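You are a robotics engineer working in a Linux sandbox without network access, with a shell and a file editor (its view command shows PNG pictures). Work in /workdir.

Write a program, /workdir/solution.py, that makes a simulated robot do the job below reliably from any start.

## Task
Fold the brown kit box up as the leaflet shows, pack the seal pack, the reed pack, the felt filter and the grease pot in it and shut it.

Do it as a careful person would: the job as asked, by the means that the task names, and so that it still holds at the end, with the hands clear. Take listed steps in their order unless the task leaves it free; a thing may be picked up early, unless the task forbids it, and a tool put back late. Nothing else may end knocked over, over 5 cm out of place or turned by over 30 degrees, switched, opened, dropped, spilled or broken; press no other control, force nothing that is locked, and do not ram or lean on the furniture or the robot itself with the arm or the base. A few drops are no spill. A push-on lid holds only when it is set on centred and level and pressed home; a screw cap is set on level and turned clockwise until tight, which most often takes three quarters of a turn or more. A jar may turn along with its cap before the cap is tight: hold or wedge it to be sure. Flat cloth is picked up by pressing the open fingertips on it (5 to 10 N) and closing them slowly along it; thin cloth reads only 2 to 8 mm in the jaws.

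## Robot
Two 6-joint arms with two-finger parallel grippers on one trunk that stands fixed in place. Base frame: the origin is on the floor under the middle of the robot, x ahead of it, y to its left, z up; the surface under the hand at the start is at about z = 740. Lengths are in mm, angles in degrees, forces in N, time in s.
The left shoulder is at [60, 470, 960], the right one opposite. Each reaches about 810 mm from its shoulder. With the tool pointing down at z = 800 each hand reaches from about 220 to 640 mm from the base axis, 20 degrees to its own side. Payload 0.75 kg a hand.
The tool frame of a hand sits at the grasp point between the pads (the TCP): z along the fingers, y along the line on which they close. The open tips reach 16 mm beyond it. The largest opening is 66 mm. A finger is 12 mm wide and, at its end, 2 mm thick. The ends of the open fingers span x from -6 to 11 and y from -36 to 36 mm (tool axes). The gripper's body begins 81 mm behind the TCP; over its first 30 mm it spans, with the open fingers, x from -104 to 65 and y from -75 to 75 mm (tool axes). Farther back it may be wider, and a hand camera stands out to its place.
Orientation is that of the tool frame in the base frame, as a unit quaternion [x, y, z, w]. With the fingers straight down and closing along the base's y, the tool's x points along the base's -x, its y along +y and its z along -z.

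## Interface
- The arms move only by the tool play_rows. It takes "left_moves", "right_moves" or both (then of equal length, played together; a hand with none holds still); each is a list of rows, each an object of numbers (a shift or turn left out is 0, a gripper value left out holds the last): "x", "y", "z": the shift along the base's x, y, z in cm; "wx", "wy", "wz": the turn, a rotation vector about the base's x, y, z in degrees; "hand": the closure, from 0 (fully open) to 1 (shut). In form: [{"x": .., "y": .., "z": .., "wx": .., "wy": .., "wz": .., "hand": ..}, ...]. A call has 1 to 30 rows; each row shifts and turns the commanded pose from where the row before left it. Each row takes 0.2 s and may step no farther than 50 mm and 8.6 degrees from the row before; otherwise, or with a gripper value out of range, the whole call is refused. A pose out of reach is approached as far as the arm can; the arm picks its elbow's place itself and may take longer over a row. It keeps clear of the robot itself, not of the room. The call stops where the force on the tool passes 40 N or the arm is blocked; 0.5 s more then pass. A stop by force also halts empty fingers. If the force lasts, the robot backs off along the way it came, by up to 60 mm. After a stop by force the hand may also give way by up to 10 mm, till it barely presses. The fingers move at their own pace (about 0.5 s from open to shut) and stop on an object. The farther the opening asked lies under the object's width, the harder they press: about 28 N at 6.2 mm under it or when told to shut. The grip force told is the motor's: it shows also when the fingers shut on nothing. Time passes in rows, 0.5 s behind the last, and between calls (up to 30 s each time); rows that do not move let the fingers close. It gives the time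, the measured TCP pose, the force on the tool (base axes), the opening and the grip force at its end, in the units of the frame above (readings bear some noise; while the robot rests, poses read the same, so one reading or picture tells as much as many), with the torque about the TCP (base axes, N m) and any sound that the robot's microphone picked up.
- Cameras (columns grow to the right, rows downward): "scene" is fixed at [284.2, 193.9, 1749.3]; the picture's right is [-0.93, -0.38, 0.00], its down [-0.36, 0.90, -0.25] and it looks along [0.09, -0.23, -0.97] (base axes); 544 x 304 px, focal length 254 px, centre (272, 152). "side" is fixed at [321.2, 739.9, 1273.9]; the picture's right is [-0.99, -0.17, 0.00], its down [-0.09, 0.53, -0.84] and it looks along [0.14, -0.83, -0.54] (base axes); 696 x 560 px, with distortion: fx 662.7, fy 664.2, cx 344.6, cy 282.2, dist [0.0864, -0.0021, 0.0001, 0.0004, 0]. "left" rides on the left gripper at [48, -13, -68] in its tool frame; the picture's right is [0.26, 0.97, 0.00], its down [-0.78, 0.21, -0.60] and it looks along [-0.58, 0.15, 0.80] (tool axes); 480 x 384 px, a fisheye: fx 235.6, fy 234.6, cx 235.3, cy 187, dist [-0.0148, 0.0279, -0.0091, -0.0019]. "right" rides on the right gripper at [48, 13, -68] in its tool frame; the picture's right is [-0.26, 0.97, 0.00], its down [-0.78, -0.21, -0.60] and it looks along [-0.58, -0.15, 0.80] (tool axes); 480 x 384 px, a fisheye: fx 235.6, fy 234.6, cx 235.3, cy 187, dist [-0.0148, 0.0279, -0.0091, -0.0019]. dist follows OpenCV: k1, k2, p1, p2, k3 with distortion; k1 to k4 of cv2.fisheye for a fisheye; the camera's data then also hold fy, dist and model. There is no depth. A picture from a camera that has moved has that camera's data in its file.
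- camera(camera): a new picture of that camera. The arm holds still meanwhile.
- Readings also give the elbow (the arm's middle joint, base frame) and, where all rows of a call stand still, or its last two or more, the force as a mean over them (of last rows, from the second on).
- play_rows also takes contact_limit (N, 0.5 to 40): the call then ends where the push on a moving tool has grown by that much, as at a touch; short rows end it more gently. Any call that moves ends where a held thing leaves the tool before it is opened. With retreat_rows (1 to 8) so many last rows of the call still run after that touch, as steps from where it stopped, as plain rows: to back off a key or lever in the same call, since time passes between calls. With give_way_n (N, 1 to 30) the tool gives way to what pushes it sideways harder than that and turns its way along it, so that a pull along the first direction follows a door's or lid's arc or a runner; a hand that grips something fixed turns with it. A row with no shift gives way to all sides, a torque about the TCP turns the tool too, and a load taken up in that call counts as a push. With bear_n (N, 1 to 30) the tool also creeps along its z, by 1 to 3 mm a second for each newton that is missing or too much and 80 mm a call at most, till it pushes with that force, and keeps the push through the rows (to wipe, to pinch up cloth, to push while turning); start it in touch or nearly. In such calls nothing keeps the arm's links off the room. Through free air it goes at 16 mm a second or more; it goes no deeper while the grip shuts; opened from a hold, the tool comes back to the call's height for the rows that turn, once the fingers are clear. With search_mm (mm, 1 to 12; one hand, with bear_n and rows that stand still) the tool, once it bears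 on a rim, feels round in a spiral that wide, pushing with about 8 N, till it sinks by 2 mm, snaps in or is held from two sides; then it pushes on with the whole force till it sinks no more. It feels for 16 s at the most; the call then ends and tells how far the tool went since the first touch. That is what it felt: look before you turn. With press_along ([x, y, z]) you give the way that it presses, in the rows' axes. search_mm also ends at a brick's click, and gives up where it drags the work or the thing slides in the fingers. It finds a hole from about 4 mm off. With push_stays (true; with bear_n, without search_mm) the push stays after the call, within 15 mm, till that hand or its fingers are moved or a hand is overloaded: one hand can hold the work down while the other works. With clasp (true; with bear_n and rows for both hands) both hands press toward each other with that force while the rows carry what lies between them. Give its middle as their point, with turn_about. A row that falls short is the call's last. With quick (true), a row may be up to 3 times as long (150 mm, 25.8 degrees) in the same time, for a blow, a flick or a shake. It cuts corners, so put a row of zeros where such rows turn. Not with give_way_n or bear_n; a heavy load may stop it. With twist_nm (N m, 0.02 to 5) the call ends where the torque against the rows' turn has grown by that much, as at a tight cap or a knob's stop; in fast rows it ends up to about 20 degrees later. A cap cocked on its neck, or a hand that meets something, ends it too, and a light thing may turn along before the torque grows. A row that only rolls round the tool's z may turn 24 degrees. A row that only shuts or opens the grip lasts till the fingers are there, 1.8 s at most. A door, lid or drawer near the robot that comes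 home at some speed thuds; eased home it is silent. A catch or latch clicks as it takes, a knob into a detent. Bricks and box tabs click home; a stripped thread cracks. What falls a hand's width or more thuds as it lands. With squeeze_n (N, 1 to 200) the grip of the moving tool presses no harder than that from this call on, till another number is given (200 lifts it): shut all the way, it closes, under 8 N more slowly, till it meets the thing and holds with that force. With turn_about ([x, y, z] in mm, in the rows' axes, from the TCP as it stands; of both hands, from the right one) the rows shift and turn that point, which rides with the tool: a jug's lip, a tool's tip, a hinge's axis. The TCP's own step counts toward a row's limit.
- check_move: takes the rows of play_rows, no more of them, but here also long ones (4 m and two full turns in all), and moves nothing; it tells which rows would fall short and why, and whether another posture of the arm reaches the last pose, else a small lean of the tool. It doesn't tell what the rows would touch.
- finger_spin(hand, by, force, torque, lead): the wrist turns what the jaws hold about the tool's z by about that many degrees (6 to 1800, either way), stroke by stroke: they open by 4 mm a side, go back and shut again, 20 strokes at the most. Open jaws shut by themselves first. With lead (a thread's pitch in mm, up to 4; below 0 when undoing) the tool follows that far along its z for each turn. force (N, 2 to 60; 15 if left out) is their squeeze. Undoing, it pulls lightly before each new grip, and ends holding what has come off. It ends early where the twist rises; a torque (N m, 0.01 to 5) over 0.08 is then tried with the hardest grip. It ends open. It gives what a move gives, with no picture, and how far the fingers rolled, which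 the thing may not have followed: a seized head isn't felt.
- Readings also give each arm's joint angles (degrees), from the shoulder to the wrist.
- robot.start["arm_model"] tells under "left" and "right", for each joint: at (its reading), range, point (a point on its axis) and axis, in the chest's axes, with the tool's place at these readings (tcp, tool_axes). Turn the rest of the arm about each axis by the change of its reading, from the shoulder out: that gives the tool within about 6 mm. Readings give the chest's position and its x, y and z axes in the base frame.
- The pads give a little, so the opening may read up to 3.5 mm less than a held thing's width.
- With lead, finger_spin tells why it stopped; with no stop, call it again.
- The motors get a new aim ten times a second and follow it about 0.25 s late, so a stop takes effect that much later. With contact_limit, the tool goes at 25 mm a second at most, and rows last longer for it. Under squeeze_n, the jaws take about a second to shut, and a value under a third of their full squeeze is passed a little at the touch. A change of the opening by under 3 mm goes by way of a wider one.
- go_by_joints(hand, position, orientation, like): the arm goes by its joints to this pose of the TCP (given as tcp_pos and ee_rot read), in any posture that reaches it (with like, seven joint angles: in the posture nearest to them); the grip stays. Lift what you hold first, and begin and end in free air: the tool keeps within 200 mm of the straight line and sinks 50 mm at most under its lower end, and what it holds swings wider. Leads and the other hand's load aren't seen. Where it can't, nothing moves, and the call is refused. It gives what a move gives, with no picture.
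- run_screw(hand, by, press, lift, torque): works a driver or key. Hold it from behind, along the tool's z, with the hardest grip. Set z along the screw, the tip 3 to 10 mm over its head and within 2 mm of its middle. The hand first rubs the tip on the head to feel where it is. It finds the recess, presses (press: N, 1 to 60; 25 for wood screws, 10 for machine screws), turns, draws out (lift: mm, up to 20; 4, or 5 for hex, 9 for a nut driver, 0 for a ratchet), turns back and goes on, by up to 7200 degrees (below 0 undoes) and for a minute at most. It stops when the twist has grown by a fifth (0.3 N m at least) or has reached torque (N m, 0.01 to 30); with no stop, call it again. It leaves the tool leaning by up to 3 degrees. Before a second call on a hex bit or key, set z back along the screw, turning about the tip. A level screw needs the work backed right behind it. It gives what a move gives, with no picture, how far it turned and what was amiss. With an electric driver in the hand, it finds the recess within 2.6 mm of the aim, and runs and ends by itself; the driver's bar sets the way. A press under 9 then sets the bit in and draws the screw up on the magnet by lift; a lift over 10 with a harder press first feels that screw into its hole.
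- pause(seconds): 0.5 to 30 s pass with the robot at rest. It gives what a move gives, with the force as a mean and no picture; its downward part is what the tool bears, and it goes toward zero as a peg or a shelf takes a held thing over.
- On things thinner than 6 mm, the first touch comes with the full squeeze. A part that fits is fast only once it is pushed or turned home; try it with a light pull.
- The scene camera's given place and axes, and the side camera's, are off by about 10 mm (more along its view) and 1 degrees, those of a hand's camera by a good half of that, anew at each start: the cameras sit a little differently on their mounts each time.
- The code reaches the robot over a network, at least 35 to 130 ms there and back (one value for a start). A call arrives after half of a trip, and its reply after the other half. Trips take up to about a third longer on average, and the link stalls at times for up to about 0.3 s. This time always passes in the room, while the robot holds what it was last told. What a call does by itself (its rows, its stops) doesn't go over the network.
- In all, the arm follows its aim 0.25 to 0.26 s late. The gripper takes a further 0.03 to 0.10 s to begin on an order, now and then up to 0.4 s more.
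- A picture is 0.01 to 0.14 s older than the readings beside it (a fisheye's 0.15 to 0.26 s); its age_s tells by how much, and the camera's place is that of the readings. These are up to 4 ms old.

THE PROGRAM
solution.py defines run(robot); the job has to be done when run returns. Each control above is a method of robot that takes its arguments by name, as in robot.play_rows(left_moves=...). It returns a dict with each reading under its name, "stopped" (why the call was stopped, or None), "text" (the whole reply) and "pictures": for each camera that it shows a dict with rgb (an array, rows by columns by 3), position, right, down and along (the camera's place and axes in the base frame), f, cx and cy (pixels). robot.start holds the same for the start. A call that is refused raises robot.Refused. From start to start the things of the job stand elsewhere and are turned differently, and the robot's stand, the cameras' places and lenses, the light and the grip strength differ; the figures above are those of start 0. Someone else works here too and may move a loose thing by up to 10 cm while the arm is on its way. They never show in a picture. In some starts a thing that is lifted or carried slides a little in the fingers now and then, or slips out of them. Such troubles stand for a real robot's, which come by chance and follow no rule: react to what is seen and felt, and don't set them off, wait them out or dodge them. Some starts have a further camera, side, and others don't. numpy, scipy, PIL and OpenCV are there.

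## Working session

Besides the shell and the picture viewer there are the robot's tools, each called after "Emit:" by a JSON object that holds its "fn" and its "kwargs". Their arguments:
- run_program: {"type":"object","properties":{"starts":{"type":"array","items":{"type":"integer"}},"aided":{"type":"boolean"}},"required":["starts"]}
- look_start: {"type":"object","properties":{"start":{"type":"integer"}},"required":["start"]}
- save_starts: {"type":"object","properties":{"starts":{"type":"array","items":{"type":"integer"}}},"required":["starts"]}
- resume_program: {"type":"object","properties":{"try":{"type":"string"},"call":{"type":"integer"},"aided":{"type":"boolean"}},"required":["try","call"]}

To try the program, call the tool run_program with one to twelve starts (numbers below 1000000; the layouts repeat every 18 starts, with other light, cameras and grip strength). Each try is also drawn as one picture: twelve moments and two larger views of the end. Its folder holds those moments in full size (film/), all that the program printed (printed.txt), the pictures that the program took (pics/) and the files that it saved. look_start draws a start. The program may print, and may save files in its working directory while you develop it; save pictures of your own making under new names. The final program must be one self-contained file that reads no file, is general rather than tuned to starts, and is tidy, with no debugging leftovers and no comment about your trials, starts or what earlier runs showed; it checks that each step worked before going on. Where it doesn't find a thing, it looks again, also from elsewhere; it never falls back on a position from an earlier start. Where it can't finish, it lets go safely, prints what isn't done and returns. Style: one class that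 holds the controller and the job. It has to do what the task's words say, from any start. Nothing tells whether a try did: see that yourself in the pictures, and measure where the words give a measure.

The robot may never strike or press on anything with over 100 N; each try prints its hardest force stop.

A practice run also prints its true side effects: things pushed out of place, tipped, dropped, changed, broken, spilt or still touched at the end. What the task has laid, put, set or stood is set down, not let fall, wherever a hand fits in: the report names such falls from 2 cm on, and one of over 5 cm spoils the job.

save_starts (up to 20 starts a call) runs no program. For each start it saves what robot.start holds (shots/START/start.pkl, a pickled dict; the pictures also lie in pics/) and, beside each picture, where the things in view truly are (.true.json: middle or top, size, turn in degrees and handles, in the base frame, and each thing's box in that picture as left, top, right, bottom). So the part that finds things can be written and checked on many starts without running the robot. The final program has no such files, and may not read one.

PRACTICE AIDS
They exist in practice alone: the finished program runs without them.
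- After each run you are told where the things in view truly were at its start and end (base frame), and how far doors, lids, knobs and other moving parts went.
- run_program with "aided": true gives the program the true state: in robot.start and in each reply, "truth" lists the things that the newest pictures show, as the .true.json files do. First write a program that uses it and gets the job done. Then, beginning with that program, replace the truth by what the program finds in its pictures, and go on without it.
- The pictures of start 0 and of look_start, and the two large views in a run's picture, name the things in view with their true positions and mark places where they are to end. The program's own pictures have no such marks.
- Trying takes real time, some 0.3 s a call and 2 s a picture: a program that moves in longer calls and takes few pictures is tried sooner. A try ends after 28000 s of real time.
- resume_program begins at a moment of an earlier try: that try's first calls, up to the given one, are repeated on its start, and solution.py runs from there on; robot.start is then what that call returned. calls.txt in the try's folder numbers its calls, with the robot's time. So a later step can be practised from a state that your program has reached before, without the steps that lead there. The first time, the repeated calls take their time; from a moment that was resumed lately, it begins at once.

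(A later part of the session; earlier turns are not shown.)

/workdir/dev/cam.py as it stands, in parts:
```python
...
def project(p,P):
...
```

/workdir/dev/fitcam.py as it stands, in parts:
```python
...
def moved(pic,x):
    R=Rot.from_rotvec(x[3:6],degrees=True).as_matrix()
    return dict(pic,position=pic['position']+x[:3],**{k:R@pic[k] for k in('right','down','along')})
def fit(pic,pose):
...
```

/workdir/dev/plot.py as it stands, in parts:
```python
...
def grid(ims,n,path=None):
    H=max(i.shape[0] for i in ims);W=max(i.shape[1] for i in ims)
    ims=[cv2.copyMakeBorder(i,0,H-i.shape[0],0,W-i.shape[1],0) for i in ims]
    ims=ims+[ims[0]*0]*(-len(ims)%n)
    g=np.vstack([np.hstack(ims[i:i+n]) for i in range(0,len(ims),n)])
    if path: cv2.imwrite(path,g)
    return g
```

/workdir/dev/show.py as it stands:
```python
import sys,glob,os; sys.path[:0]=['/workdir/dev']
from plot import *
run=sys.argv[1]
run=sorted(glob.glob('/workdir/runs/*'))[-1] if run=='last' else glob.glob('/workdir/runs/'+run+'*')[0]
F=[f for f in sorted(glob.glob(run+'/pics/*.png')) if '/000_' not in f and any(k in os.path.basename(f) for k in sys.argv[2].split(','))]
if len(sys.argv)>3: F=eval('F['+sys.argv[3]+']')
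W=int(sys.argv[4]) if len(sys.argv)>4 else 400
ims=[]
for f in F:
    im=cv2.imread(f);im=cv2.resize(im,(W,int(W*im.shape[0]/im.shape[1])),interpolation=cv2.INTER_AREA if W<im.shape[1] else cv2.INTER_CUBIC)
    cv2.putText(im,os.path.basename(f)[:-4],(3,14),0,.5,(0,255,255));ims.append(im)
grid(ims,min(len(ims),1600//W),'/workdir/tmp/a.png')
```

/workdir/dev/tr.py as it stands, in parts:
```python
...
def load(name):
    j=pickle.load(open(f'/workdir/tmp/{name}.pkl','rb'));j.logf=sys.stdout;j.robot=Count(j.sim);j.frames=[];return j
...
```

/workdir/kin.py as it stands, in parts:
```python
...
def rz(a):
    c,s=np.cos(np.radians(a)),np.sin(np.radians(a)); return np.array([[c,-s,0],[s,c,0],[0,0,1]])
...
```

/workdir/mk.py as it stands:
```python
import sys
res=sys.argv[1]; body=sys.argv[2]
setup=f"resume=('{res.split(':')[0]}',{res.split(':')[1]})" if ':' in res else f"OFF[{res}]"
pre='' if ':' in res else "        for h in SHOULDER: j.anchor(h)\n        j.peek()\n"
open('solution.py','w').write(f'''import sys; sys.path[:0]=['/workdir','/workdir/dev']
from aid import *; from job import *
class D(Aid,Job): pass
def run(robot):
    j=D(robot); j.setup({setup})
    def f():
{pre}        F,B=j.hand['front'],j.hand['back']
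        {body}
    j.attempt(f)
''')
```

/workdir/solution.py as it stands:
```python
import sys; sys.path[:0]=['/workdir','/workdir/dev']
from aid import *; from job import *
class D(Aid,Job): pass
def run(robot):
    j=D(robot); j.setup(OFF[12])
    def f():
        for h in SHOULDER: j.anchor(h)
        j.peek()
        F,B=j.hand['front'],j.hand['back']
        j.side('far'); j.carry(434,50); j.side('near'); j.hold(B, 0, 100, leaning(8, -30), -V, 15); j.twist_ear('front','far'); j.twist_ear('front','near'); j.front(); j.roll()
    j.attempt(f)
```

```bash
cd /workdir && ./L | grep -v ' e \['
```

```text
#3  >> ([409.0, -28.0, 741.0], -171.0, 0) {}
#12  >> ([409.0, -28.0, 741.0], -171.0, 0) {'far side': 24}
#14  >> ([409.0, -28.0, 741.0], -171.0, 0) {'far side': 6}
#18  >> ([409.0, -28.0, 741.0], -171.0, 0) {'far side': 64}
#20  >> ([409.0, -28.0, 741.0], -171.0, 0) {'far side': 143, 'far front ear': -17, 'far back ear': -17}
#22  >> ([409.0, -28.0, 741.0], -171.0, 0) {'far side': 158, 'far front ear': -64, 'far back ear': -69}
[-5.2 -0.8 -5.8]
#24  >> ([409.0, -28.0, 741.0], -171.0, 0) {}
[-6.1 -0.7 -6.3]
#26  >> ([408.0, -28.0, 741.0], -171.0, 0) {}
[-6.1 -0.7 -6.3]
#28  >> ([408.0, -28.0, 741.0], -171.0, 0) {'far side': 95, 'far front ear': -35, 'far back ear': -39}
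#36  >> ([442.0, 49.0, 742.0], -180.0, 0) {'far side': 89}
#45  >> ([444.0, 48.0, 741.0], 180.0, 0) {'near side': 30}
#47  >> ([444.0, 48.0, 741.0], 180.0, 0) {'near side': 9}
#51  >> ([444.0, 48.0, 741.0], 180.0, 0) {'near side': 72}
#53  >> ([445.0, 48.0, 741.0], 180.0, 0) {'near side': 146, 'near front ear': -24, 'near back ear': -24}
#55  >> ([445.0, 48.0, 741.0], 180.0, 0) {'near side': 152, 'near front ear': -50, 'near back ear': -50}
[ 0.6  1.4 -1.7]
#57  >> ([445.0, 48.0, 741.0], 180.0, 0) {'near side': 154, 'near front ear': -55, 'near back ear': -55}
[ 1.2  1.6 -2.1]
#59  >> ([445.0, 47.0, 741.0], 180.0, 0) {'near side': 155, 'near front ear': -59, 'near back ear': -59}
[ 2.3  0.8 -3.5]
#61  >> ([445.0, 47.0, 741.0], 180.0, 0) {'near side': 92, 'near front ear': -32, 'near back ear': -32}
#71  >> ([445.0, 48.0, 741.0], 180.0, 0) {'far front ear': 144}
#74  >> ([445.0, 48.0, 741.0], 180.0, 0) {'far front ear': 86, 'far side': 85}
#80  >> ([445.0, 48.0, 742.0], 180.0, 0) {'near front ear': 142, 'near side': 89}
#83  >> ([445.0, 48.0, 742.0], 180.0, 0) {'near front ear': 85, 'near side': 88}
#93  >> ([446.0, 48.0, 741.0], 179.0, 0) {'inner wall': 24, 'wall top': 20}
#95  >> ([446.0, 48.0, 741.0], 179.0, 0) {'inner wall': 6, 'wall top': 4}
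#98  >> ([446.0, 48.0, 741.0], 179.0, 0) {'inner wall': 16, 'wall top': 15, 'front wall': 77, 'far front ear': 88, 'near front ear': 88}
#101  >> ([446.0, 48.0, 741.0], 179.0, 0) {'wall top': 81, 'front wall': 82, 'inner wall': 22, 'far front ear': 89, 'far side': 88}
#103  >> ([446.0, 48.0, 741.0], 179.0, 0) {'wall top': 83, 'inner wall': 22}
#106  >> ([446.0, 48.0, 741.0], 179.0, 0) {'wall top': 93, 'front wall': 90, 'inner wall': 18, 'far front ear': 90, 'near front ear': 90, 'far side': 90, 'near side': 90}
#108  >> ([446.0, 48.0, 741.0], 179.0, 0) {'wall top': 98, 'front wall': 90, 'inner wall': 30}
#110  >> ([446.0, 48.0, 741.0], 179.0, 0) {'inner wall': 49}
#112  >> ([446.0, 48.0, 741.0], 179.0, 0) {'inner wall': 61, 'front wall': 90, 'wall top': 97}
#115  >> ([446.0, 48.0, 741.0], 179.0, 0) {'inner wall': 30, 'wall top': 56, 'front wall': 51, 'far front ear': 87, 'near front ear': 87}
#116  >> ([446.0, 48.0, 741.0], 179.0, 0) {}
```

```bash
cd /workdir && ./L | tail -18; python3 dev/show.py last left,side -6: 400
```

```text
#98  >> ([446.0, 48.0, 741.0], 179.0, 0) {'inner wall': 16, 'wall top': 15, 'front wall': 77, 'far front ear': 88, 'near front ear': 88}
#99 265s roll:127 F [  -0. -106.   64.] e [-0.3  2.4 -2.8] f [2. 1. 4.] g66
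#100 268s roll:128 F [ -1. -89.  30.] e [-1.4 -0.2 -7.6] f [-1.  0.  5.] g66
#101  >> ([446.0, 48.0, 741.0], 179.0, 0) {'wall top': 81, 'front wall': 82, 'inner wall': 22, 'far front ear': 89, 'far side': 88}
#102 270s roll:130 F [ -2. -77.  41.] e [-1.7 -1.9 -7.7] f [-1. -2.  6.] g31
#103  >> ([446.0, 48.0, 741.0], 179.0, 0) {'wall top': 83, 'inner wall': 22}
#105 280s roll:134 F [ -2. -70.  37.] e [-1.6  0.5 -4.1] f [-7. -6.  6.] g30
#106  >> ([446.0, 48.0, 741.0], 179.0, 0) {'wall top': 93, 'front wall': 90, 'inner wall': 18, 'far front ear': 90, 'near front ear': 90, 'far side': 90, 'near side': 90}
#107 282s roll:134 F [  2. -68.  28.] e [ 1.7 -1.2  0.8] f [-10. -12.  12.] g31
#108  >> ([446.0, 48.0, 741.0], 179.0, 0) {'wall top': 98, 'front wall': 90, 'inner wall': 30}
#109 283s roll:134 F [  2. -68.  16.] e [2.2 2.7 0.6] f [-7. -9.  9.] g31
#110  >> ([446.0, 48.0, 741.0], 179.0, 0) {'inner wall': 49}
#111 285s roll:136 F [  2. -71.  14.] e [1.9 7.7 4.2] f [-6. -6. 12.] g22
#112  >> ([446.0, 48.0, 741.0], 179.0, 0) {'inner wall': 61, 'front wall': 90, 'wall top': 97}
#113 286s roll:138 F [  1. -72.  12.] e [ 0.7  7.  -0.7] f [-2. -1. -5.] g41
#114 287s rise:24 F [  1. -76.  88.] e [ 1.   2.6 -2.3] f [-2. -0. -6.] g40
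#115  >> ([446.0, 48.0, 741.0], 179.0, 0) {'inner wall': 30, 'wall top': 56, 'front wall': 51, 'far front ear': 87, 'near front ear': 87}
#116  >> ([446.0, 48.0, 741.0], 179.0, 0) {}
```

View /workdir/tmp/a.png

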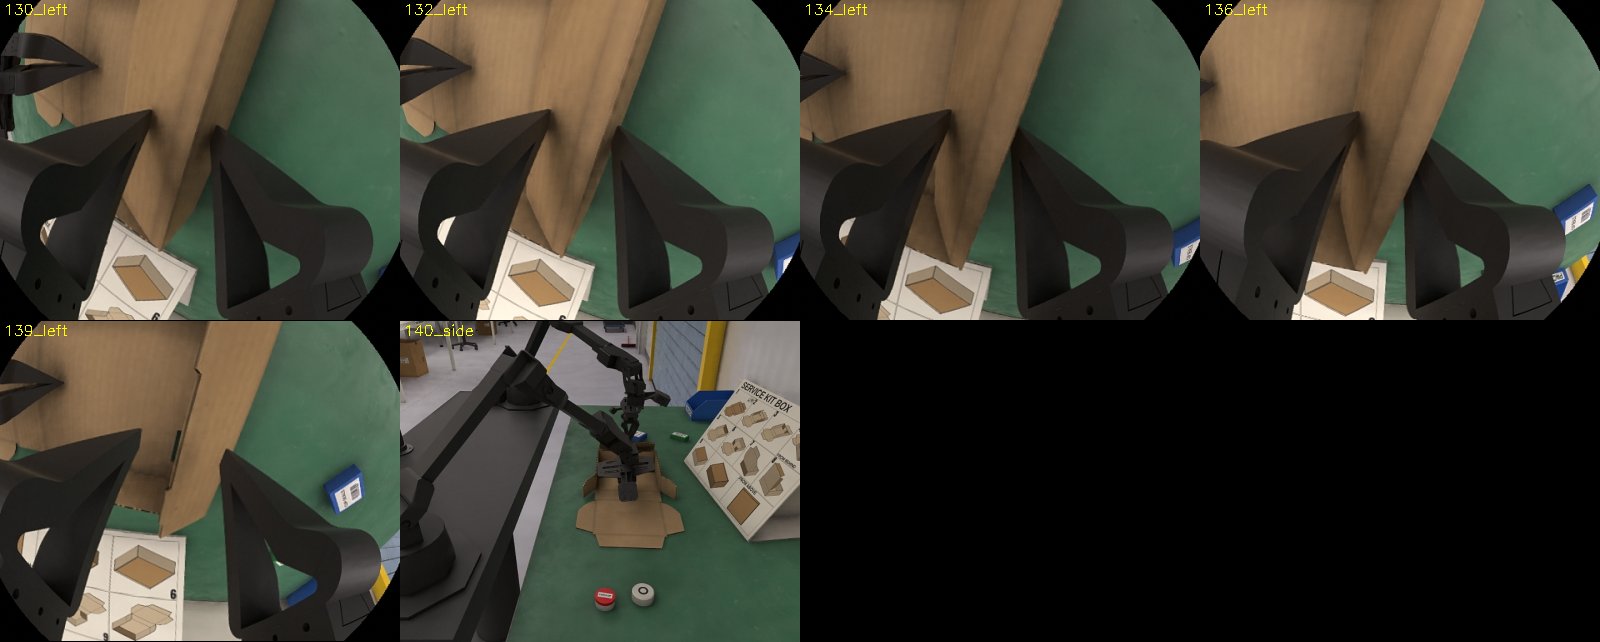

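```bash
cd /workdir && python3 mk.py 039_start12:110 "P=lambda v,z,t,g,up=0: j.pose([0,v,z],leaning(0,t),-U,g,push=up*UP)
        j.go(F,P(-68,16,0,30),P(-68,17,-8,30,3)); j.peek(F)
        for g in (22,15):
            j.go(F,*[P(-83+g/2,17,-6,g,4)]*3); j.peek(F)
        j.go(F,*[P(-78,17,-2,0,4)]*4); j.peek(F)
        j.go(F,*[P(-78,15,0,11,-8)]*4); j.peek(F)
        j.go(F,*[P(-78,15,0,0,-8)]*4); j.peek(F)
        j.go(F,*[P(-78,17,0,40)]*3); j.rise(F); j.peek(F); j.peek('side')"
```

```text
(no output)
```

Emit:
{"fn": "resume_program", "kwargs": {"try": "039_start12", "call": 110, "aided": true}}

```text
start 12: the program ran to its end; ended at 294 s after 16 calls; force stops 0; side effects: kit box is still touched; picture: runs/040_start12/film.png
truly, at the start (base frame, mm): brown kit box middle [409.0, -28.0, 741.0], turned -171.0 degrees; seal pack middle [495.0, 354.0, 750.0], turned -125.0 degrees; brown kit box inside top [409.0, -30.0, 743.0], turned -171.0 degrees; reed pack middle [653.0, 356.0, 749.0], turned -38.0 degrees; felt filter middle [459.0, -431.0, 750.0], turned 19.0 degrees; grease pot middle [387.0, -447.0, 750.0], turned -8.0 degrees; brown kit box inner wall middle [383.0, 137.0, 741.0], turned to -0.0 degrees (shut 90.0, open 0.0); brown kit box wall top middle [388.0, 108.0, 741.0], turned to -0.0 degrees (shut 90.0, open 0.0); brown kit box front wall middle [392.0, 79.0, 741.0], turned to -0.0 degrees (shut 90.0, open 0.0); brown kit box right front ear middle [276.0, 59.0, 741.0], turned to -0.0 degrees (shut 90.0, open 0.0); brown kit box right back ear middle [309.0, -153.0, 741.0], turned to 0.0 degrees (shut 90.0, open 0.0); brown kit box right side middle [292.0, -47.0, 741.0], turned to 0.0 degrees (shut 90.0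, open 0.0); brown kit box left front ear middle [509.0, 96.0, 741.0], turned to -0.0 degrees (shut 90.0, open 0.0); brown kit box right lid wing middle [337.0, -257.0, 741.0], turned to 0.0 degrees (shut 90.0, open 0.0); brown kit box back wall middle [426.0, -135.0, 741.0], turned to -0.0 degrees (shut 90.0, open 0.0); brown kit box lid middle [442.0, -237.0, 741.0], turned to 0.0 degrees (shut 90.0, open 0.0)
truly, at the end (base frame, mm): brown kit box middle [447.0, 48.0, 741.0], turned 179.0 degrees; seal pack middle [495.0, 354.0, 750.0], turned -125.0 degrees; brown kit box inside top [447.0, 46.0, 743.0], turned 179.0 degrees; reed pack middle [653.0, 356.0, 749.0], turned -38.0 degrees; felt filter middle [459.0, -431.0, 750.0], turned 19.0 degrees; grease pot middle [387.0, -447.0, 750.0], turned -8.0 degrees; brown kit box back wall middle [445.0, -61.0, 742.0], turned to 0.3 degrees (shut 90.0, open 0.0); brown kit box wall top middle [448.0, 126.0, 796.0], turned to 69.5 degrees (shut 90.0, open 0.0); brown kit box inner wall middle [448.0, 122.0, 771.0], turned to 109.0 degrees (shut 90.0, open 0.0); brown kit box front wall middle [448.0, 129.0, 768.0], turned to 89.8 degrees (shut 90.0, open 0.0); brown kit box left front ear middle [510.0, 125.0, 768.0], turned to 89.6 degrees (shut 90.0, open 0.0); brown kit box right front ear middle [386.0, 127.0, 768.0], turned to 89.6 degrees (shut 90.0, open 0.0); brown kit box left side middle [538.0, 46.0, 768.0], turned to 90.0 degrees (shut 90.0, open 0.0); brown kit box right side middle [355.0, 49.0, 768.0], turned to 90.0 degrees (shut 90.0, open 0.0); brown kit box right back ear middle [338.0, -54.0, 768.0], turned to -31.7 degrees (shut 90.0, open 0.0); brown kit box left back ear middle [555.0, -55.0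, 768.0], turned to -39.0 degrees (shut 90.0, open 0.0)
truly, parts that move: brown kit box inner wall turns from 90 (shut) to 0 (open) degrees: -0 at the start, -0 to 111.1 on the way, 109 at the end; brown kit box wall top turns from 90 (shut) to 0 (open) degrees: -0 at the start, -0 to 98.4 on the way, 69.5 at the end; brown kit box front wall turns from 90 (shut) to 0 (open) degrees: -0 at the start, -0.2 to 90.5 on the way, 89.8 at the end; brown kit box right front ear turns from 90 (shut) to 0 (open) degrees: -0 at the start, -58.7 to 143 on the way, 89.6 at the end; brown kit box right back ear turns from 90 (shut) to 0 (open) degrees: 0 at the start, -58.6 to 0.1 on the way, -31.7 at the end; brown kit box right side turns from 90 (shut) to 0 (open) degrees: 0 at the start, 0 to 154.8 on the way, 90 at the end; brown kit box left front ear turns from 90 (shut) to 0 (open) degrees: -0 at the start, -63.6 to 144.3 on the way, 89.6 at the end; brown kit box right lid wing turns from 90 (shut) to 0 (open) degrees: 0 at the start, 0 to 0.1 on the way, 0.1 at the end
```

```bash
cd /workdir && ./L
```

```text
#111 284s f:9 F [  2. -68.  13.] e [ 2.2 -0.3 -3.9] f [-11. -14.   3.] g31
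#112  >> ([446.0, 48.0, 741.0], 179.0, 0) {'inner wall': 55}
#113 285s f:11 F [  2. -72.  13.] e [ 1.9  0.3 -3.6] f [14. 12. -9.] g24
#114  >> ([446.0, 48.0, 741.0], 179.0, 0) {'inner wall': 64, 'front wall': 89, 'wall top': 96}
#115 287s f:11 F [  3. -75.  16.] e [ 2.6  0.6 -1. ] f [ 7.  6. -8.] g17
#116  >> ([446.0, 48.0, 741.0], 179.0, 0) {'inner wall': 93, 'front wall': 90, 'wall top': 76}
#117 289s f:12 F [  2. -78.  17.] e [ 2.3 -0.  -0.1] f [10.  9. -6.] g8
#118  >> ([447.0, 48.0, 741.0], 179.0, 0) {'inner wall': 111, 'wall top': 69}
#119 290s f:13 F [  2. -76.  20.] e [1.8 2.4 4.5] f [6. 4. 8.] g13
#120  >> ([447.0, 48.0, 741.0], 179.0, 0) {'inner wall': 100, 'front wall': 89, 'wall top': 73}
#121 292s f:14 F [  2. -78.  19.] e [1.9 0.5 3.6] f [5. 4. 9.] g8
#122  >> ([447.0, 48.0, 741.0], 179.0, 0) {'inner wall': 110, 'front wall': 90, 'wall top': 70}
#123 293s f:15 F [  1. -77.  19.] e [0.8 0.7 2.1] f [ 3.  1. -3.] g40
#124 294s rise:24 F [  2. -77.  87.] e [ 1.9  0.6 -3.1] f [-1. -1. -5.] g40
#125  >> ([447.0, 48.0, 741.0], 179.0, 0) {'inner wall': 109}
#126  >> ([447.0, 48.0, 741.0], 179.0, 0) {}
```

```bash
cd /workdir && python3 mk.py 040_start12:126 "P=lambda z,n=0: j.pose([0,-77,z],leaning(0,5),V,OPEN,push=-n*UP)
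        j.travel(B,j.pose([0,150,120],leaning(8,-30),-V))
        j.travel(F,P(70))
        for n in (5,15,25,33):
            j.go(F,P(58,n-5),P(58,n)); j.peek(F)
        j.say(j.reading['text'])
        j.wait(15); j.peek(F)
        j.rise(F); j.peek(F); j.peek('side')"
```

```text
(no output)
```

Emit:
{"fn": "resume_program", "kwargs": {"try": "040_start12", "call": 126, "aided": true}}

```text
start 12: the program ran to its end; ended at 326 s after 17 calls; force stops 0; side effects: none; picture: runs/041_start12/film.png
truly, at the start (base frame, mm): brown kit box middle [409.0, -28.0, 741.0], turned -171.0 degrees; seal pack middle [495.0, 354.0, 750.0], turned -125.0 degrees; brown kit box inside top [409.0, -30.0, 743.0], turned -171.0 degrees; reed pack middle [653.0, 356.0, 749.0], turned -38.0 degrees; felt filter middle [459.0, -431.0, 750.0], turned 19.0 degrees; grease pot middle [387.0, -447.0, 750.0], turned -8.0 degrees; brown kit box inner wall middle [383.0, 137.0, 741.0], turned to -0.0 degrees (shut 90.0, open 0.0); brown kit box wall top middle [388.0, 108.0, 741.0], turned to -0.0 degrees (shut 90.0, open 0.0); brown kit box front wall middle [392.0, 79.0, 741.0], turned to -0.0 degrees (shut 90.0, open 0.0); brown kit box right front ear middle [276.0, 59.0, 741.0], turned to -0.0 degrees (shut 90.0, open 0.0); brown kit box right back ear middle [309.0, -153.0, 741.0], turned to 0.0 degrees (shut 90.0, open 0.0); brown kit box right side middle [292.0, -47.0, 741.0], turned to 0.0 degrees (shut 90.0, open 0.0); brown kit box left front ear middle [509.0, 96.0, 741.0], turned to -0.0 degrees (shut 90.0, open 0.0); brown kit box right lid wing middle [337.0, -257.0, 741.0], turned to 0.0 degrees (shut 90.0, open 0.0); brown kit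 box back wall middle [426.0, -135.0, 741.0], turned to -0.0 degrees (shut 90.0, open 0.0); brown kit box lid middle [442.0, -237.0, 741.0], turned to 0.0 degrees (shut 90.0, open 0.0)
truly, at the end (base frame, mm): brown kit box middle [446.0, 48.0, 742.0], turned 179.0 degrees; seal pack middle [495.0, 354.0, 750.0], turned -125.0 degrees; brown kit box inside top [446.0, 46.0, 743.0], turned 179.0 degrees; reed pack middle [653.0, 356.0, 749.0], turned -38.0 degrees; felt filter middle [459.0, -431.0, 750.0], turned 19.0 degrees; grease pot middle [387.0, -447.0, 750.0], turned -8.0 degrees; brown kit box wall top middle [447.0, 126.0, 796.0], turned to 70.2 degrees (shut 90.0, open 0.0); brown kit box inner wall middle [447.0, 122.0, 771.0], turned to 107.2 degrees (shut 90.0, open 0.0); brown kit box front wall middle [447.0, 130.0, 768.0], turned to 89.7 degrees (shut 90.0, open 0.0); brown kit box left front ear middle [509.0, 126.0, 768.0], turned to 89.6 degrees (shut 90.0, open 0.0); brown kit box right front ear middle [385.0, 127.0, 768.0], turned to 89.6 degrees (shut 90.0, open 0.0); brown kit box back wall middle [445.0, -60.0, 742.0], turned to -0.1 degrees (shut 90.0, open 0.0); brown kit box lid middle [444.0, -163.0, 741.0], turned to 0.1 degrees (shut 90.0, open 0.0); brown kit box left side middle [538.0, 47.0, 768.0], turned to 90.0 degrees (shut 90.0, open 0.0); brown kit box right side middle [355.0, 49.0, 768.0], turned to 90.0 degrees (shut 90.0, open 0.0); brown kit box right back ear middle [338.0, -54.0, 768.0], turned to -31.7 degrees (shut 90.0, open 0.0)
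truly, parts that move: brown kit box inner wall turns from 90 (shut) to 0 (open) degrees: -0 at the start, -0 to 111.1 on the way, 107.2 at the end; brown kit box wall top turns from 90 (shut) to 0 (open) degrees: -0 at the start, -0 to 98.1 on the way, 70.2 at the end; brown kit box front wall turns from 90 (shut) to 0 (open) degrees: -0 at the start, -0 to 90.5 on the way, 89.7 at the end; brown kit box right front ear turns from 90 (shut) to 0 (open) degrees: -0 at the start, -0 to 89.6 on the way, 89.6 at the end; brown kit box right back ear turns from 90 (shut) to 0 (open) degrees: 0 at the start, -31.7 to 0 on the way, -31.7 at the end; brown kit box right side turns from 90 (shut) to 0 (open) degrees: 0 at the start, 0 to 90.1 on the way, 90 at the end; brown kit box left front ear turns from 90 (shut) to 0 (open) degrees: -0 at the start, -0 to 89.6 on the way, 89.6 at the end; brown kit box right lid wing turns from 90 (shut) to 0 (open) degrees: 0 at the start, 0 to 0 on the way, 0 at the end
```

```bash
cd /workdir && ./L
```

```text
#127 297s rise:24 B [-1. 52. 88.] e [ 0.3 -0.4 -1.9] f [-1.  1. -6.] g0
#128 299s travel:28 B [  1. 148. 118.] e [ 1.1 -2.5 -2.1] f [ 9. -7. -4.] g0
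#129 303s travel:28 F [  0. -77.  86.] e [ 0.5  0.2 -3.6] f [11. 10. -2.] g66
#130 304s travel:30 F [ -0. -77.  65.] e [-0.4 -0.2 -5.3] f [3. 2. 4.] g66
#131 305s f:12 F [ -1. -77.  55.] e [-0.6  0.2 -3.5] f [ 3.  2. 10.] g66
#132  >> ([447.0, 48.0, 741.0], 179.0, 0) {}
#133 306s f:12 F [ -1. -78.  54.] e [-0.5 -0.9 -4. ] f [ 3.  2. 14.] g66
#134  >> ([447.0, 48.0, 741.0], 179.0, 0) {}
#135 308s f:12 F [ -1. -77.  54.] e [-0.9 -0.1 -3.9] f [ 8.  5. 24.] g66
#136  >> ([447.0, 48.0, 742.0], 179.0, 0) {}
#137 309s f:12 F [ -0. -78.  54.] e [-0.3 -0.7 -3.9] f [ 0. -2. 27.] g66
#138  >> ([447.0, 48.0, 742.0], 179.0, 0) {}
clock: 308.7
left_tcp_pos: [448.6, 122.2, 812.2]
left_ee_rot: [-0.659, 0.751, -0.042, 0.018]
left_wrist_force: [0.4, 1.6, 27.4]
left_ft_torque: [-0.5, -0.01, 0.06]
left_opening: 65.8
left_finger_force: 0.0
left_joint angles: [42.4, 40.1, 0.0, 77.7, -1.8, 57.2, 125.7]
left_elbow: [236.3, 308.9, 1151.1]
right_tcp_pos: [447.4, -113.6, 874.1]
right_ee_rot: [0.701, 0.655, 0.239, -0.15]
right_wrist_force: [5.6, 4.2, -2.9]
right_ft_torque: [0.03, -0.07, -0.07]
right_opening: 0.0
right_finger_force: 25.6
right_joint angles: [35.0, 26.2, 0.0, 96.3, 35.6, 36.8, 103.9]
right_elbow: [211.8, -362.9, 1203.0]
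left joints allow a turn about the tool's z of: [300.0, -50.0]
chest position: [-0.4, -0.0, 960.0]
chest axes: [[1.0, 0.0, 0.0003], [0.0, 1.0, 0.0001], [-0.0003, -0.0001, 1.0]]
#140  >> ([446.0, 48.0, 742.0], 179.0, 0) {'inner wall': 107}
#141 326s rise:24 F [  3. -76.  85.] e [ 1.6  1.1 -4.8] f [-2. -1. -6.] g66
#142  >> ([446.0, 48.0, 742.0], 179.0, 0) {}
#143  >> ([446.0, 48.0, 742.0], 179.0, 0) {}
```

```bash
cd /workdir && python3 mk.py 040_start12:126 "j.travel(F,j.pose([0,-200,150],leaning(0,25),-U,40))
        j.travel(B,j.pose([-30,10,20],leaning(0,-42),-V,OPEN)); j.peek(B)
        j.go(B,j.pose([-30,-35,12],leaning(0,-42),-V,OPEN)); j.peek(B)
        P=lambda v,n=0: j.pose([0,v,8],leaning(0,-42),-V,20,push=-n*V)
        j.go(B,P(-55)); j.peek(B)
        j.go(B,P(-70),P(-73,5),step=4); j.peek(B)
        j.go(B,P(-40)); j.peek(B)"; cat dev/cam.py
```

```text
import numpy as np, cv2, json
def project(p,P):
    P=np.asarray(P,float)
    A=np.array([p['right'],p['down'],p['along']],float)
    q=(P-np.asarray(p['position']))@A.T
    f=p['f'];fy=p.get('fy',f);m=p.get('model')
    if m=='fisheye':
        r=np.hypot(q[...,0],q[...,1])+1e-9;t=np.arctan2(r,q[...,2]);k=p['dist']
        d=t*(1+k[0]*t**2+k[1]*t**4+k[2]*t**6+k[3]*t**8)
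        x,y=q[...,0]/r*d,q[...,1]/r*d
    else:
        x,y=q[...,0]/q[...,2],q[...,1]/q[...,2]
        if m:
            k1,k2,p1,p2,k3=p['dist'];r2=x*x+y*y;g=1+k1*r2+k2*r2**2+k3*r2**3
            x,y=x*g+2*p1*x*y+p2*(r2+2*x*x),y*g+p1*(r2+2*y*y)+2*p2*x*y
    return np.stack([f*x+p['cx'],fy*y+p['cy']],-1)
def load(path):
    p=json.load(open(path[:-4]+'.json')); p['rgb']=cv2.imread(path)[:,:,::-1].copy(); return p
```

Emit:
{"fn": "resume_program", "kwargs": {"try": "040_start12", "call": 126, "aided": true}}

```text
start 12: the program ran to its end; ended at 306 s after 9 calls; force stops 0; side effects: kit box is still touched; picture: runs/042_start12/film.png
truly, at the start (base frame, mm): brown kit box middle [409.0, -28.0, 741.0], turned -171.0 degrees; seal pack middle [495.0, 354.0, 750.0], turned -125.0 degrees; brown kit box inside top [409.0, -30.0, 743.0], turned -171.0 degrees; reed pack middle [653.0, 356.0, 749.0], turned -38.0 degrees; felt filter middle [459.0, -431.0, 750.0], turned 19.0 degrees; grease pot middle [387.0, -447.0, 750.0], turned -8.0 degrees; brown kit box inner wall middle [383.0, 137.0, 741.0], turned to -0.0 degrees (shut 90.0, open 0.0); brown kit box wall top middle [388.0, 108.0, 741.0], turned to -0.0 degrees (shut 90.0, open 0.0); brown kit box front wall middle [392.0, 79.0, 741.0], turned to -0.0 degrees (shut 90.0, open 0.0); brown kit box right front ear middle [276.0, 59.0, 741.0], turned to -0.0 degrees (shut 90.0, open 0.0); brown kit box right back ear middle [309.0, -153.0, 741.0], turned to 0.0 degrees (shut 90.0, open 0.0); brown kit box right side middle [292.0, -47.0, 741.0], turned to 0.0 degrees (shut 90.0, open 0.0); brown kit box left front ear middle [509.0, 96.0, 741.0], turned to -0.0 degrees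 (shut 90.0, open 0.0); brown kit box right lid wing middle [337.0, -257.0, 741.0], turned to 0.0 degrees (shut 90.0, open 0.0); brown kit box back wall middle [426.0, -135.0, 741.0], turned to -0.0 degrees (shut 90.0, open 0.0); brown kit box lid middle [442.0, -237.0, 741.0], turned to 0.0 degrees (shut 90.0, open 0.0)
truly, at the end (base frame, mm): brown kit box middle [449.0, 50.0, 741.0], turned 179.0 degrees; seal pack middle [495.0, 354.0, 750.0], turned -125.0 degrees; brown kit box inside top [449.0, 48.0, 743.0], turned 179.0 degrees; reed pack middle [653.0, 356.0, 749.0], turned -38.0 degrees; felt filter middle [459.0, -431.0, 750.0], turned 19.0 degrees; grease pot middle [387.0, -447.0, 750.0], turned -8.0 degrees; brown kit box inner wall middle [450.0, 124.0, 771.0], turned to 108.6 degrees (shut 90.0, open 0.0); brown kit box front wall middle [450.0, 132.0, 768.0], turned to 89.8 degrees (shut 90.0, open 0.0); brown kit box wall top middle [450.0, 128.0, 796.0], turned to 69.6 degrees (shut 90.0, open 0.0); brown kit box left front ear middle [512.0, 127.0, 768.0], turned to 89.6 degrees (shut 90.0, open 0.0); brown kit box right front ear middle [388.0, 129.0, 768.0], turned to 89.6 degrees (shut 90.0, open 0.0); brown kit box left side middle [540.0, 48.0, 768.0], turned to 90.0 degrees (shut 90.0, open 0.0); brown kit box right side middle [357.0, 52.0, 768.0], turned to 90.0 degrees (shut 90.0, open 0.0); brown kit box back wall middle [447.0, -58.0, 742.0], turned to 0.1 degrees (shut 90.0, open 0.0); brown kit box left back ear middle [557.0, -53.0, 768.0], turned to -39.0 degrees (shut 90.0, open 0.0); brown kit box right back ear middle [340.0, -51.0, 768.0], turned to -31.7 degrees (shut 90.0, open 0.0)
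truly, parts that move: brown kit box inner wall turns from 90 (shut) to 0 (open) degrees: -0 at the start, -0 to 109 on the way, 108.6 at the end; brown kit box wall top turns from 90 (shut) to 0 (open) degrees: -0 at the start, -0 to 69.6 on the way, 69.6 at the end; brown kit box front wall turns from 90 (shut) to 0 (open) degrees: -0 at the start, -0 to 89.8 on the way, 89.8 at the end; brown kit box right front ear turns from 90 (shut) to 0 (open) degrees: -0 at the start, -0 to 89.6 on the way, 89.6 at the end; brown kit box right back ear turns from 90 (shut) to 0 (open) degrees: 0 at the start, -31.7 to 0 on the way, -31.7 at the end; brown kit box right side turns from 90 (shut) to 0 (open) degrees: 0 at the start, 0 to 90 on the way, 90 at the end; brown kit box left front ear turns from 90 (shut) to 0 (open) degrees: -0 at the start, -0 to 89.6 on the way, 89.6 at the end; brown kit box right lid wing turns from 90 (shut) to 0 (open) degrees: 0 at the start, 0 to 0 on the way, 0 at the end
```

```bash
cd /workdir && ./L; python3 dev/show.py last right -5:-1 800
```

```text
#127 298s travel:28 F [   1. -198.  146.] e [ 1.3  2.5 -3.9] f [11.  4. -2.] g40
#128 301s rise:24 B [ 1. 51. 88.] e [ 1.8 -1.  -1.6] f [-1.  2. -6.] g0
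#129 302s travel:28 B [-30.  10.  88.] e [ 0.1 -0.1 -2.2] f [-6.  6.  3.] g66
#130 304s travel:30 B [-31.  10.  17.] e [-1.4 -0.2 -3.2] f [-8.  9.  5.] g66
#131  >> ([447.0, 48.0, 741.0], 179.0, 0) {}
#132 305s f:10 B [-30. -35.  10.] e [ 0.3 -0.3 -2.2] f [-10.  10.   4.] g66
#133  >> ([447.0, 48.0, 741.0], 179.0, 0) {}
#134 306s f:12 B [  1. -56.   9.] e [ 1.5 -0.6  0.9] f [-14.  14.   5.] g20
#135  >> ([449.0, 50.0, 741.0], 179.0, 0) {}
  range right [ 47.1  67.1  34.7  40.7  40.4 115.4] [ 48.1  72.3  45.4  44.8  44.1 121.5]
#135 306s f:13 B [ -1. -54.   9.] e [ 1.5 -0.6  0.9] f [-14.  14.   5.] g20
Traceback (most recent call last):
  File "/workdir/core.py", line 261, in move
    self.play(tracks, **options)
    ~~~~~~~~~^^^^^^^^^^^^^^^^^^^
  File "/workdir/dev/aid.py", line 32, in play
    try: super().play(tracks,**o)
         ~~~~~~~~~~~~^^^^^^^^^^^^
  File "/workdir/core.py", line 226, in play
    raise Setback(f"the {hand} arm cannot reach")
core.Setback: the right arm cannot reach
```

View /workdir/tmp/a.png

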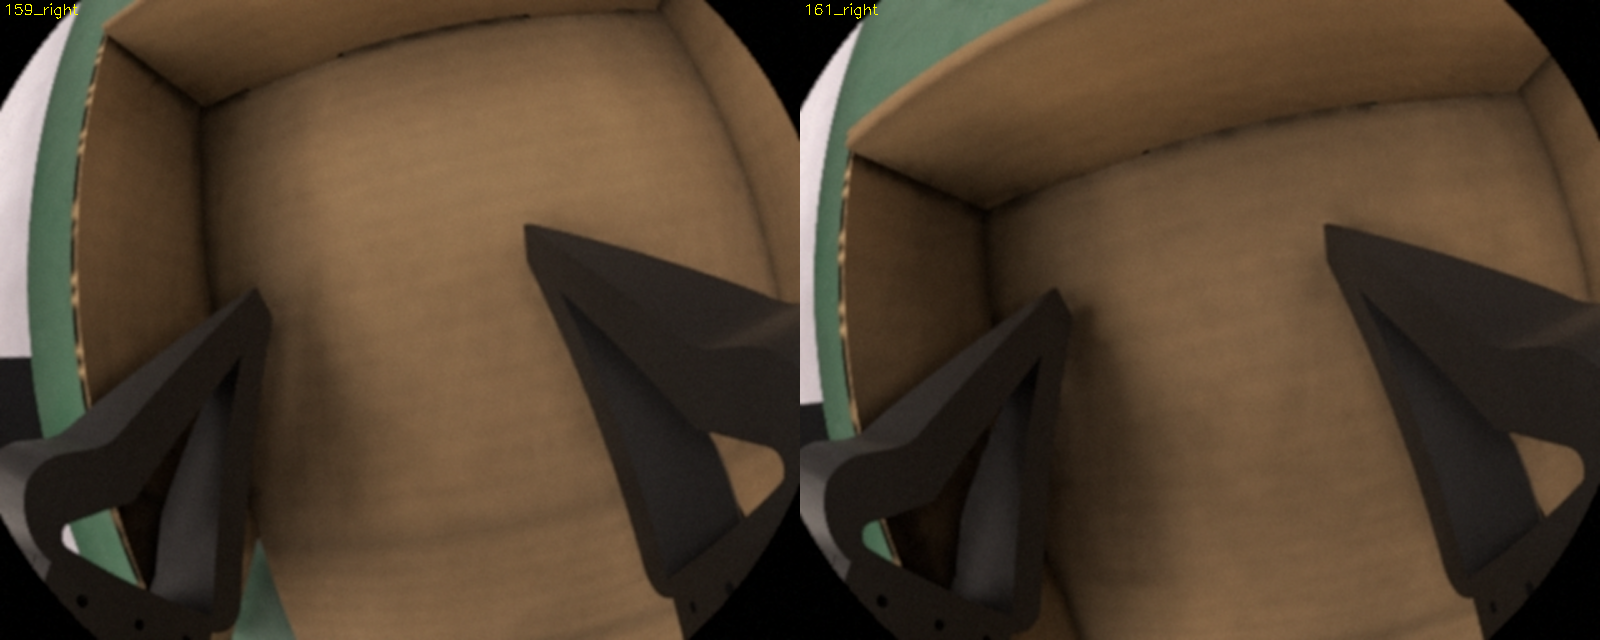

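```bash
cd /workdir && cat dev/fitcam.py dev/fitcal.py; python3 - <<'E'
import json,glob
for f in sorted(glob.glob('shots/12/pics/*.true.json'))[:4]:
    d=json.load(open(f))
    for t in (d if isinstance(d,list) else d.get('things',d)):
        if 'inner' in t['name'] or 'wall top' in t['name'] or t['name']=='brown kit box' or 'inside' in t['name']: print(f[-20:],t)
E
ls runs/004_start12 runs/004_start12/pics | head -50
```

```text
import sys; sys.path[:0]=['/workdir','/workdir/dev']
from kin import *; from plot import *; from cam import *
import pickle
from scipy.optimize import least_squares
from scipy.ndimage import map_coordinates
np.set_printoptions(precision=2,suppress=True,linewidth=170)
half=[(0,-193.5),(34,-193.5),None,(35,-196.5),(65,-196.5),None,(67,-193.5),(86,-193.5),(89.5,-141),None,(93.5,-138.2),(133.5,-138.2),(143,-118),(143,-78),None,(144.5,-78),(144.5,78),None,(143,78),(143,118),(133.5,138.2),(108,138.2),None,(108,150),(120,166),(132,189),(132,264),(89,281),None,(82,288),(70,333),(0,333)]
P=[];N=[]
for a,b in zip(half,half[1:]):
    if a is None or b is None: continue
    a,b=np.array(a,float),np.array(b,float);l=np.linalg.norm(b-a);n=int(l/4)+1;d=(b-a)/l
    for t in (np.arange(n)+.5)/n:
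        for s in (1,-1):
            p=a+(b-a)*t;P.append([p[0]*s,p[1],3]);N.append([d[1]*s,-d[0],0])
P,N=np.array(P),np.array(N)
def moved(pic,x):
    R=Rot.from_rotvec(x[3:6],degrees=True).as_matrix()
    return dict(pic,position=pic['position']+x[:3],**{k:R@pic[k] for k in('right','down','along')})
def fit(pic,pose):
    W=P@rz(pose[2]).T+[pose[0],pose[1],740];M=N@rz(pose[2]).T
    W=W-np.outer(((pic['position']-W)*M).sum(1)>0,[0,0,3])
    im=cv2.GaussianBlur(pic['rgb'].astype(np.float32),(0,0),.7)
    r,g,b=im.transpose(2,0,1)
    green=((g-r)/(g+r+10)>.12)&(g>b);card=((r-b)/(r+b+10)>.14)&(r>g*.98)
    cg=np.median(im[green],0);cc=np.median(im[card],0)
    x=np.zeros(6)
    for rad in (30,16,8,4,3):
        c=moved(pic,x);uv=project(c,W);t=project(c,W+np.cross(M,[0,0,1]))-uv;n=np.stack([-t[:,1],t[:,0]],1);n/=np.linalg.norm(n,axis=1)[:,None]
        n*=np.sign(((project(c,W+M)-uv)*n).sum(1))[:,None]
        s=np.arange(-rad-5,rad+5.1,.5);S=uv[:,None]+n[:,None]*s[None,:,None]-.5
        smp=lambda a:map_coordinates(a.astype(np.float32),[S[...,1],S[...,0]],order=1)
        C,G,Rr=smp(card),smp(green),smp(r)
        k=np.arange(10,len(s)-10)
        sc=np.minimum(C[:,k-5],C[:,k-9])*np.minimum(G[:,k+6],G[:,k+10])*(Rr[:,k-2]-Rr[:,k+2])*np.exp(-(s[k]/rad)**2/2)
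        j=sc.argmax(1);ok=sc.max(1)>12
        D=Rr[:,:-4]-Rr[:,4:];I=np.arange(len(j))[:,None];K=k[j][:,None]+np.arange(-4,5);w=np.clip(D[I,K-2]-.4*D[I,K-2].max(1,keepdims=True),1e-6,None)
        T=uv+n*((w*s[K]).sum(1)/w.sum(1))[:,None]
        if ok.sum()<40: return None
        o=least_squares(lambda x:np.r_[((project(moved(pic,x),W[ok])-T[ok])*n[ok]).sum(1),x[:3]/30,x[3:]/10],x,loss='cauchy',f_scale=rad/4);x=o.x
    sd=np.sqrt(np.diag(np.linalg.inv(o.jac.T@o.jac)))
    vis=pic['rgb'][:,:,::-1].copy()
    for u in project(pic,W): cv2.circle(vis,tuple(map(int,u)),1,(255,0,0),-1)
    for u,k in zip(project(moved(pic,x),W),ok): cv2.circle(vis,tuple(map(int,u)),1,(0,255,255) if k else (0,0,255),-1)
    return x,sd,np.median(np.abs(o.fun)),vis
if __name__=='__main__':
    poses=json.load(open('/workdir/dev/poses.json'));V=[];out=[]
    for s in (0,12):
        L=pickle.load(open(f'/workdir/runs/004_start{s}/log.pkl','rb'))['log']
        for e in L:
            if e['tag']!='pic': continue
            f=fit(e['pic'],poses[s])
            if f is None: continue
            x,sd,r,vis=f;h=e['h'];V.append(vis)
            tip=e['r'][h+'_tcp_pos']+16*Rot.from_quat(e['r'][h+'_ee_rot']).as_matrix()[:,2]
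            dt=x[:3]+np.cross(np.radians(x[3:]),tip-e['pic']['position'])
            if sd[:3].max()<3 and r<.6:
                out.append((s,h,qread(h,e['r']),x,{k:v for k,v in e['pic'].items() if k!='rgb'},e['r']))
                if 0: print(s,h,qread(h,e['r']).round(),x,'tip',dt,round(r,2))
    print(len(out))
    pickle.dump(out,open('/workdir/tmp/camfit.pkl','wb'))
    grid(V[::7][:12],4,'/workdir/tmp/a.png')
import sys; sys.path[:0]=['/workdir','/workdir/dev']
from kin import *; from fitcam import moved
import pickle
from scipy.optimize import least_squares
np.set_printoptions(precision=2,suppress=True,linewidth=170)
out=pickle.load(open('/workdir/tmp/camfit.pkl','rb'))
for s in (0,12):
  for h in SH:
    D=[o for o in out if o[0]==s and o[1]==h]
    Q=[o[2] for o in D];G=[levers(h,q) for q in Q]
    T=[moved(o[4],o[3]) for o in D];ax=lambda p:np.array([p['right'],p['down'],p['along']]).T
    mp=np.mean([fk(h,q)[1].T@(o[4]['position']-fk(h,q)[0]) for q,o in zip(Q,D)],0)
    mR=Rot.from_matrix([fk(h,q)[1].T@ax(o[4]) for q,o in zip(Q,D)]).mean().as_matrix()
    print('==',s,h,len(D),mp)
    for name,pr in (('mount',[10]*6+[1e-3]*18),('+off',[10]*6+[3]*5+[1e-3]*13),('+flex',[10]*6+[3]*5+[1e-3]+[1e-3,.3,.3,3,3,1e-3]+[1e-3]*6),('+play',[10]*6+[3]*5+[1e-3]+[1e-3,.3,.3,3,3,1e-3]+[1e-3]*3+[1]*3)):
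        def res(x):
            r=[]
            for q,g,t in zip(Q,G,T):
                p,R=fk(h,q+x[6:12]+x[12:18]*g+x[18:24]*np.tanh(g/[1,1,1,.03,.03,.005]))
                r.append(np.r_[p+R@(mp+x[:3])-t['position'],3*Rot.from_matrix(R@Rot.from_rotvec(x[3:6],degrees=True).as_matrix()@mR@ax(t).T).as_rotvec(degrees=True)])
            return np.array(r)
        x=least_squares(lambda x:np.r_[res(x).ravel(),x/pr],np.zeros(24),loss='soft_l1',x_scale=pr).x
        print(name,np.median(np.abs(res(x)),0)*1.48/[1,1,1,3,3,3],x[np.array(pr)>.01])
s/000_left.true.json {'name': 'brown kit box', 'centre': [409.0, -28.0, 741.0], 'size': [183.0, 163.0, 3.0], 'yaw': -171.0, 'tilt': 0, 'foot_top_z': [740.0, 743.0], 'box': [63, 44, 171, 176]}
s/000_left.true.json {'name': 'brown kit box inside', 'top': [409.0, -30.0, 743.0], 'size': [156.0, 126.0], 'yaw': -171.0}
s/000_left.true.json {'name': 'brown kit box inner wall', 'centre': [383.0, 137.0, 741.0], 'handles': [[380.0, 155.0, 741.0]], 'moves': 'turns', 'axis': [0.99, 0.16, 0.0], 'pivot': [387.0, 111.0, 741.0], 'now': -0.0, 'shut_open': [90.0, 0.0], 'box': [195, 69, 244, 181]}
s/000_left.true.json {'name': 'brown kit box wall top', 'centre': [388.0, 108.0, 741.0], 'moves': 'turns', 'axis': [0.99, 0.16, 0.0], 'pivot': [388.0, 105.0, 741.0], 'now': -0.0, 'shut_open': [90.0, 0.0], 'box': [192, 68, 208, 177]}
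/000_right.true.json {'name': 'brown kit box', 'centre': [409.0, -28.0, 741.0], 'size': [183.0, 163.0, 3.0], 'yaw': -171.0, 'tilt': 0, 'foot_top_z': [740.0, 743.0], 'box': [267, 24, 380, 155]}
/000_right.true.json {'name': 'brown kit box inside', 'top': [409.0, -30.0, 743.0], 'size': [156.0, 126.0], 'yaw': -171.0}
/000_right.true.json {'name': 'brown kit box inner wall', 'centre': [383.0, 137.0, 741.0], 'handles': [[380.0, 155.0, 741.0]], 'moves': 'turns', 'axis': [0.99, 0.16, 0.0], 'pivot': [387.0, 111.0, 741.0], 'now': -0.0, 'shut_open': [90.0, 0.0], 'box': [378, 21, 437, 129]}
/000_right.true.json {'name': 'brown kit box wall top', 'centre': [388.0, 108.0, 741.0], 'moves': 'turns', 'axis': [0.99, 0.16, 0.0], 'pivot': [388.0, 105.0, 741.0], 'now': -0.0, 'shut_open': [90.0, 0.0], 'box': [379, 30, 412, 125]}
/000_scene.true.json {'name': 'brown kit box', 'centre': [409.0, -28.0, 741.0], 'size': [183.0, 163.0, 3.0], 'yaw': -171.0, 'tilt': 0, 'foot_top_z': [740.0, 743.0], 'box': [228, 147, 279, 203]}
/000_scene.true.json {'name': 'brown kit box inside', 'top': [409.0, -30.0, 743.0], 'size': [156.0, 126.0], 'yaw': -171.0}
/000_scene.true.json {'name': 'brown kit box inner wall', 'centre': [383.0, 137.0, 741.0], 'handles': [[380.0, 155.0, 741.0]], 'moves': 'turns', 'axis': [0.99, 0.16, 0.0], 'pivot': [387.0, 111.0, 741.0], 'now': -0.0, 'shut_open': [90.0, 0.0], 'box': [196, 154, 214, 204]}
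/000_scene.true.json {'name': 'brown kit box wall top', 'centre': [388.0, 108.0, 741.0], 'moves': 'turns', 'axis': [0.99, 0.16, 0.0], 'pivot': [388.0, 105.0, 741.0], 'now': -0.0, 'shut_open': [90.0, 0.0], 'box': [211, 154, 215, 203]}
s/000_side.true.json {'name': 'brown kit box', 'centre': [409.0, -28.0, 741.0], 'size': [183.0, 163.0, 3.0], 'yaw': -171.0, 'tilt': 0, 'foot_top_z': [740.0, 743.0], 'box': [314, 268, 441, 326]}
s/000_side.true.json {'name': 'brown kit box inside', 'top': [409.0, -30.0, 743.0], 'size': [156.0, 126.0], 'yaw': -171.0}
s/000_side.true.json {'name': 'brown kit box inner wall', 'centre': [383.0, 137.0, 741.0], 'handles': [[380.0, 155.0, 741.0]], 'moves': 'turns', 'axis': [0.99, 0.16, 0.0], 'pivot': [387.0, 111.0, 741.0], 'now': -0.0, 'shut_open': [90.0, 0.0], 'box': [312, 240, 408, 258]}
s/000_side.true.json {'name': 'brown kit box wall top', 'centre': [388.0, 108.0, 741.0], 'moves': 'turns', 'axis': [0.99, 0.16, 0.0], 'pivot': [388.0, 105.0, 741.0], 'now': -0.0, 'shut_open': [90.0, 0.0], 'box': [313, 252, 409, 259]}
runs/004_start12:
calls.txt
film
film.png
log.pkl
pics
printed.txt
solution.py

runs/004_start12/pics:
000_left.json
000_left.png
000_right.json
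000_right.png
000_scene.json
000_scene.png
000_side.json
000_side.png
002_scene.json
002_scene.png
006_left.json
006_left.png
007_side.json
007_side.png
012_left.json
012_left.png
016_left.json
016_left.png
020_left.json
020_left.png
021_side.json
021_side.png
025_left.json
025_left.png
029_left.json
029_left.png
034_left.json
034_left.png
035_side.json
035_side.png
038_left.json
038_left.png
042_left.json
042_left.png
046_left.json
046_left.png
047_side.json
047_side.png
051_left.json
051_left.png
```

```bash
cd /workdir && cat > /tmp/rect.py <<'E'
import sys; sys.path[:0]=['/workdir','/workdir/dev']
from fitcam import *
poses=json.load(open('/workdir/dev/poses.json'));s=12
L=pickle.load(open(f'/workdir/runs/004_start{s}/log.pkl','rb'))['log']
pose=poses[s];K=4
uu,vv=np.meshgrid(np.arange(0,150,1/K),np.arange(-205,-60,1/K));ims=[]
for e in L:
    if e['tag']!='pic' or e['h']!='left': continue
    f=fit(e['pic'],pose)
    if f is None or f[1][:3].max()>2 or f[2]>.5: continue
    c=moved(e['pic'],f[0])
    for sg in (1,-1):
        W=np.stack([uu*sg,vv,uu*0+3],-1)@rz(pose[2]).T+[pose[0],pose[1],740]
        d=rz(pose[2]).T@(c['position']-W[int(130*K),int(50*K)])
        uv=project(c,W).astype(np.float32)-.5
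        im=cv2.remap(e['pic']['rgb'][:,:,::-1],uv[...,0],uv[...,1],cv2.INTER_CUBIC)
        if im[int(122*K),int(50*K),2]<80 or im[int(138*K),int(50*K),2]<80: continue
        ims.append((np.linalg.norm(d),d,im))
ims.sort(key=lambda a:a[0]);V=[]
for n,d,im in ims[:10]:
    prof=im[:,int(42*K):int(58*K),2].mean(1);v=vv[:,0];k=(v>-84)&(v<-66);p=prof[k];lo=p<(p.min()+np.median(p[-12:]))/2
    print(d.round(),v[k][lo][[0,-1]])
for n,d,im in ims[:3]:
    for v in (-196.5,-193.5,-141.2,-134.6,-81.5,-74.9): cv2.line(im,(0,int((v+205)*K)),(60,int((v+205)*K)),(0,255,255),1)
    V.append(im)
grid(V,3,'/workdir/tmp/a.png')
E
python3 /tmp/rect.py
```

```text
[ 41.  17. 151.] [-77.75 -73.25]
[-29. -79. 135.] [-77.75 -73.5 ]
[ 62. -24. 173.] [-77.   -72.75]
[  25. -111.  149.] [-78.5  -74.25]
[ -75. -111.  149.] [-78.25 -74.5 ]
[-129.  -79.  135.] [-78.25 -73.75]
[  69. -135.  144.] [-83.75 -70.  ]
[-12. -90. 196.] [-78.  -73.5]
[ -0. -69. 221.] [-77.   -72.75]
[162. -24. 173.] [-77.25 -73.  ]
```

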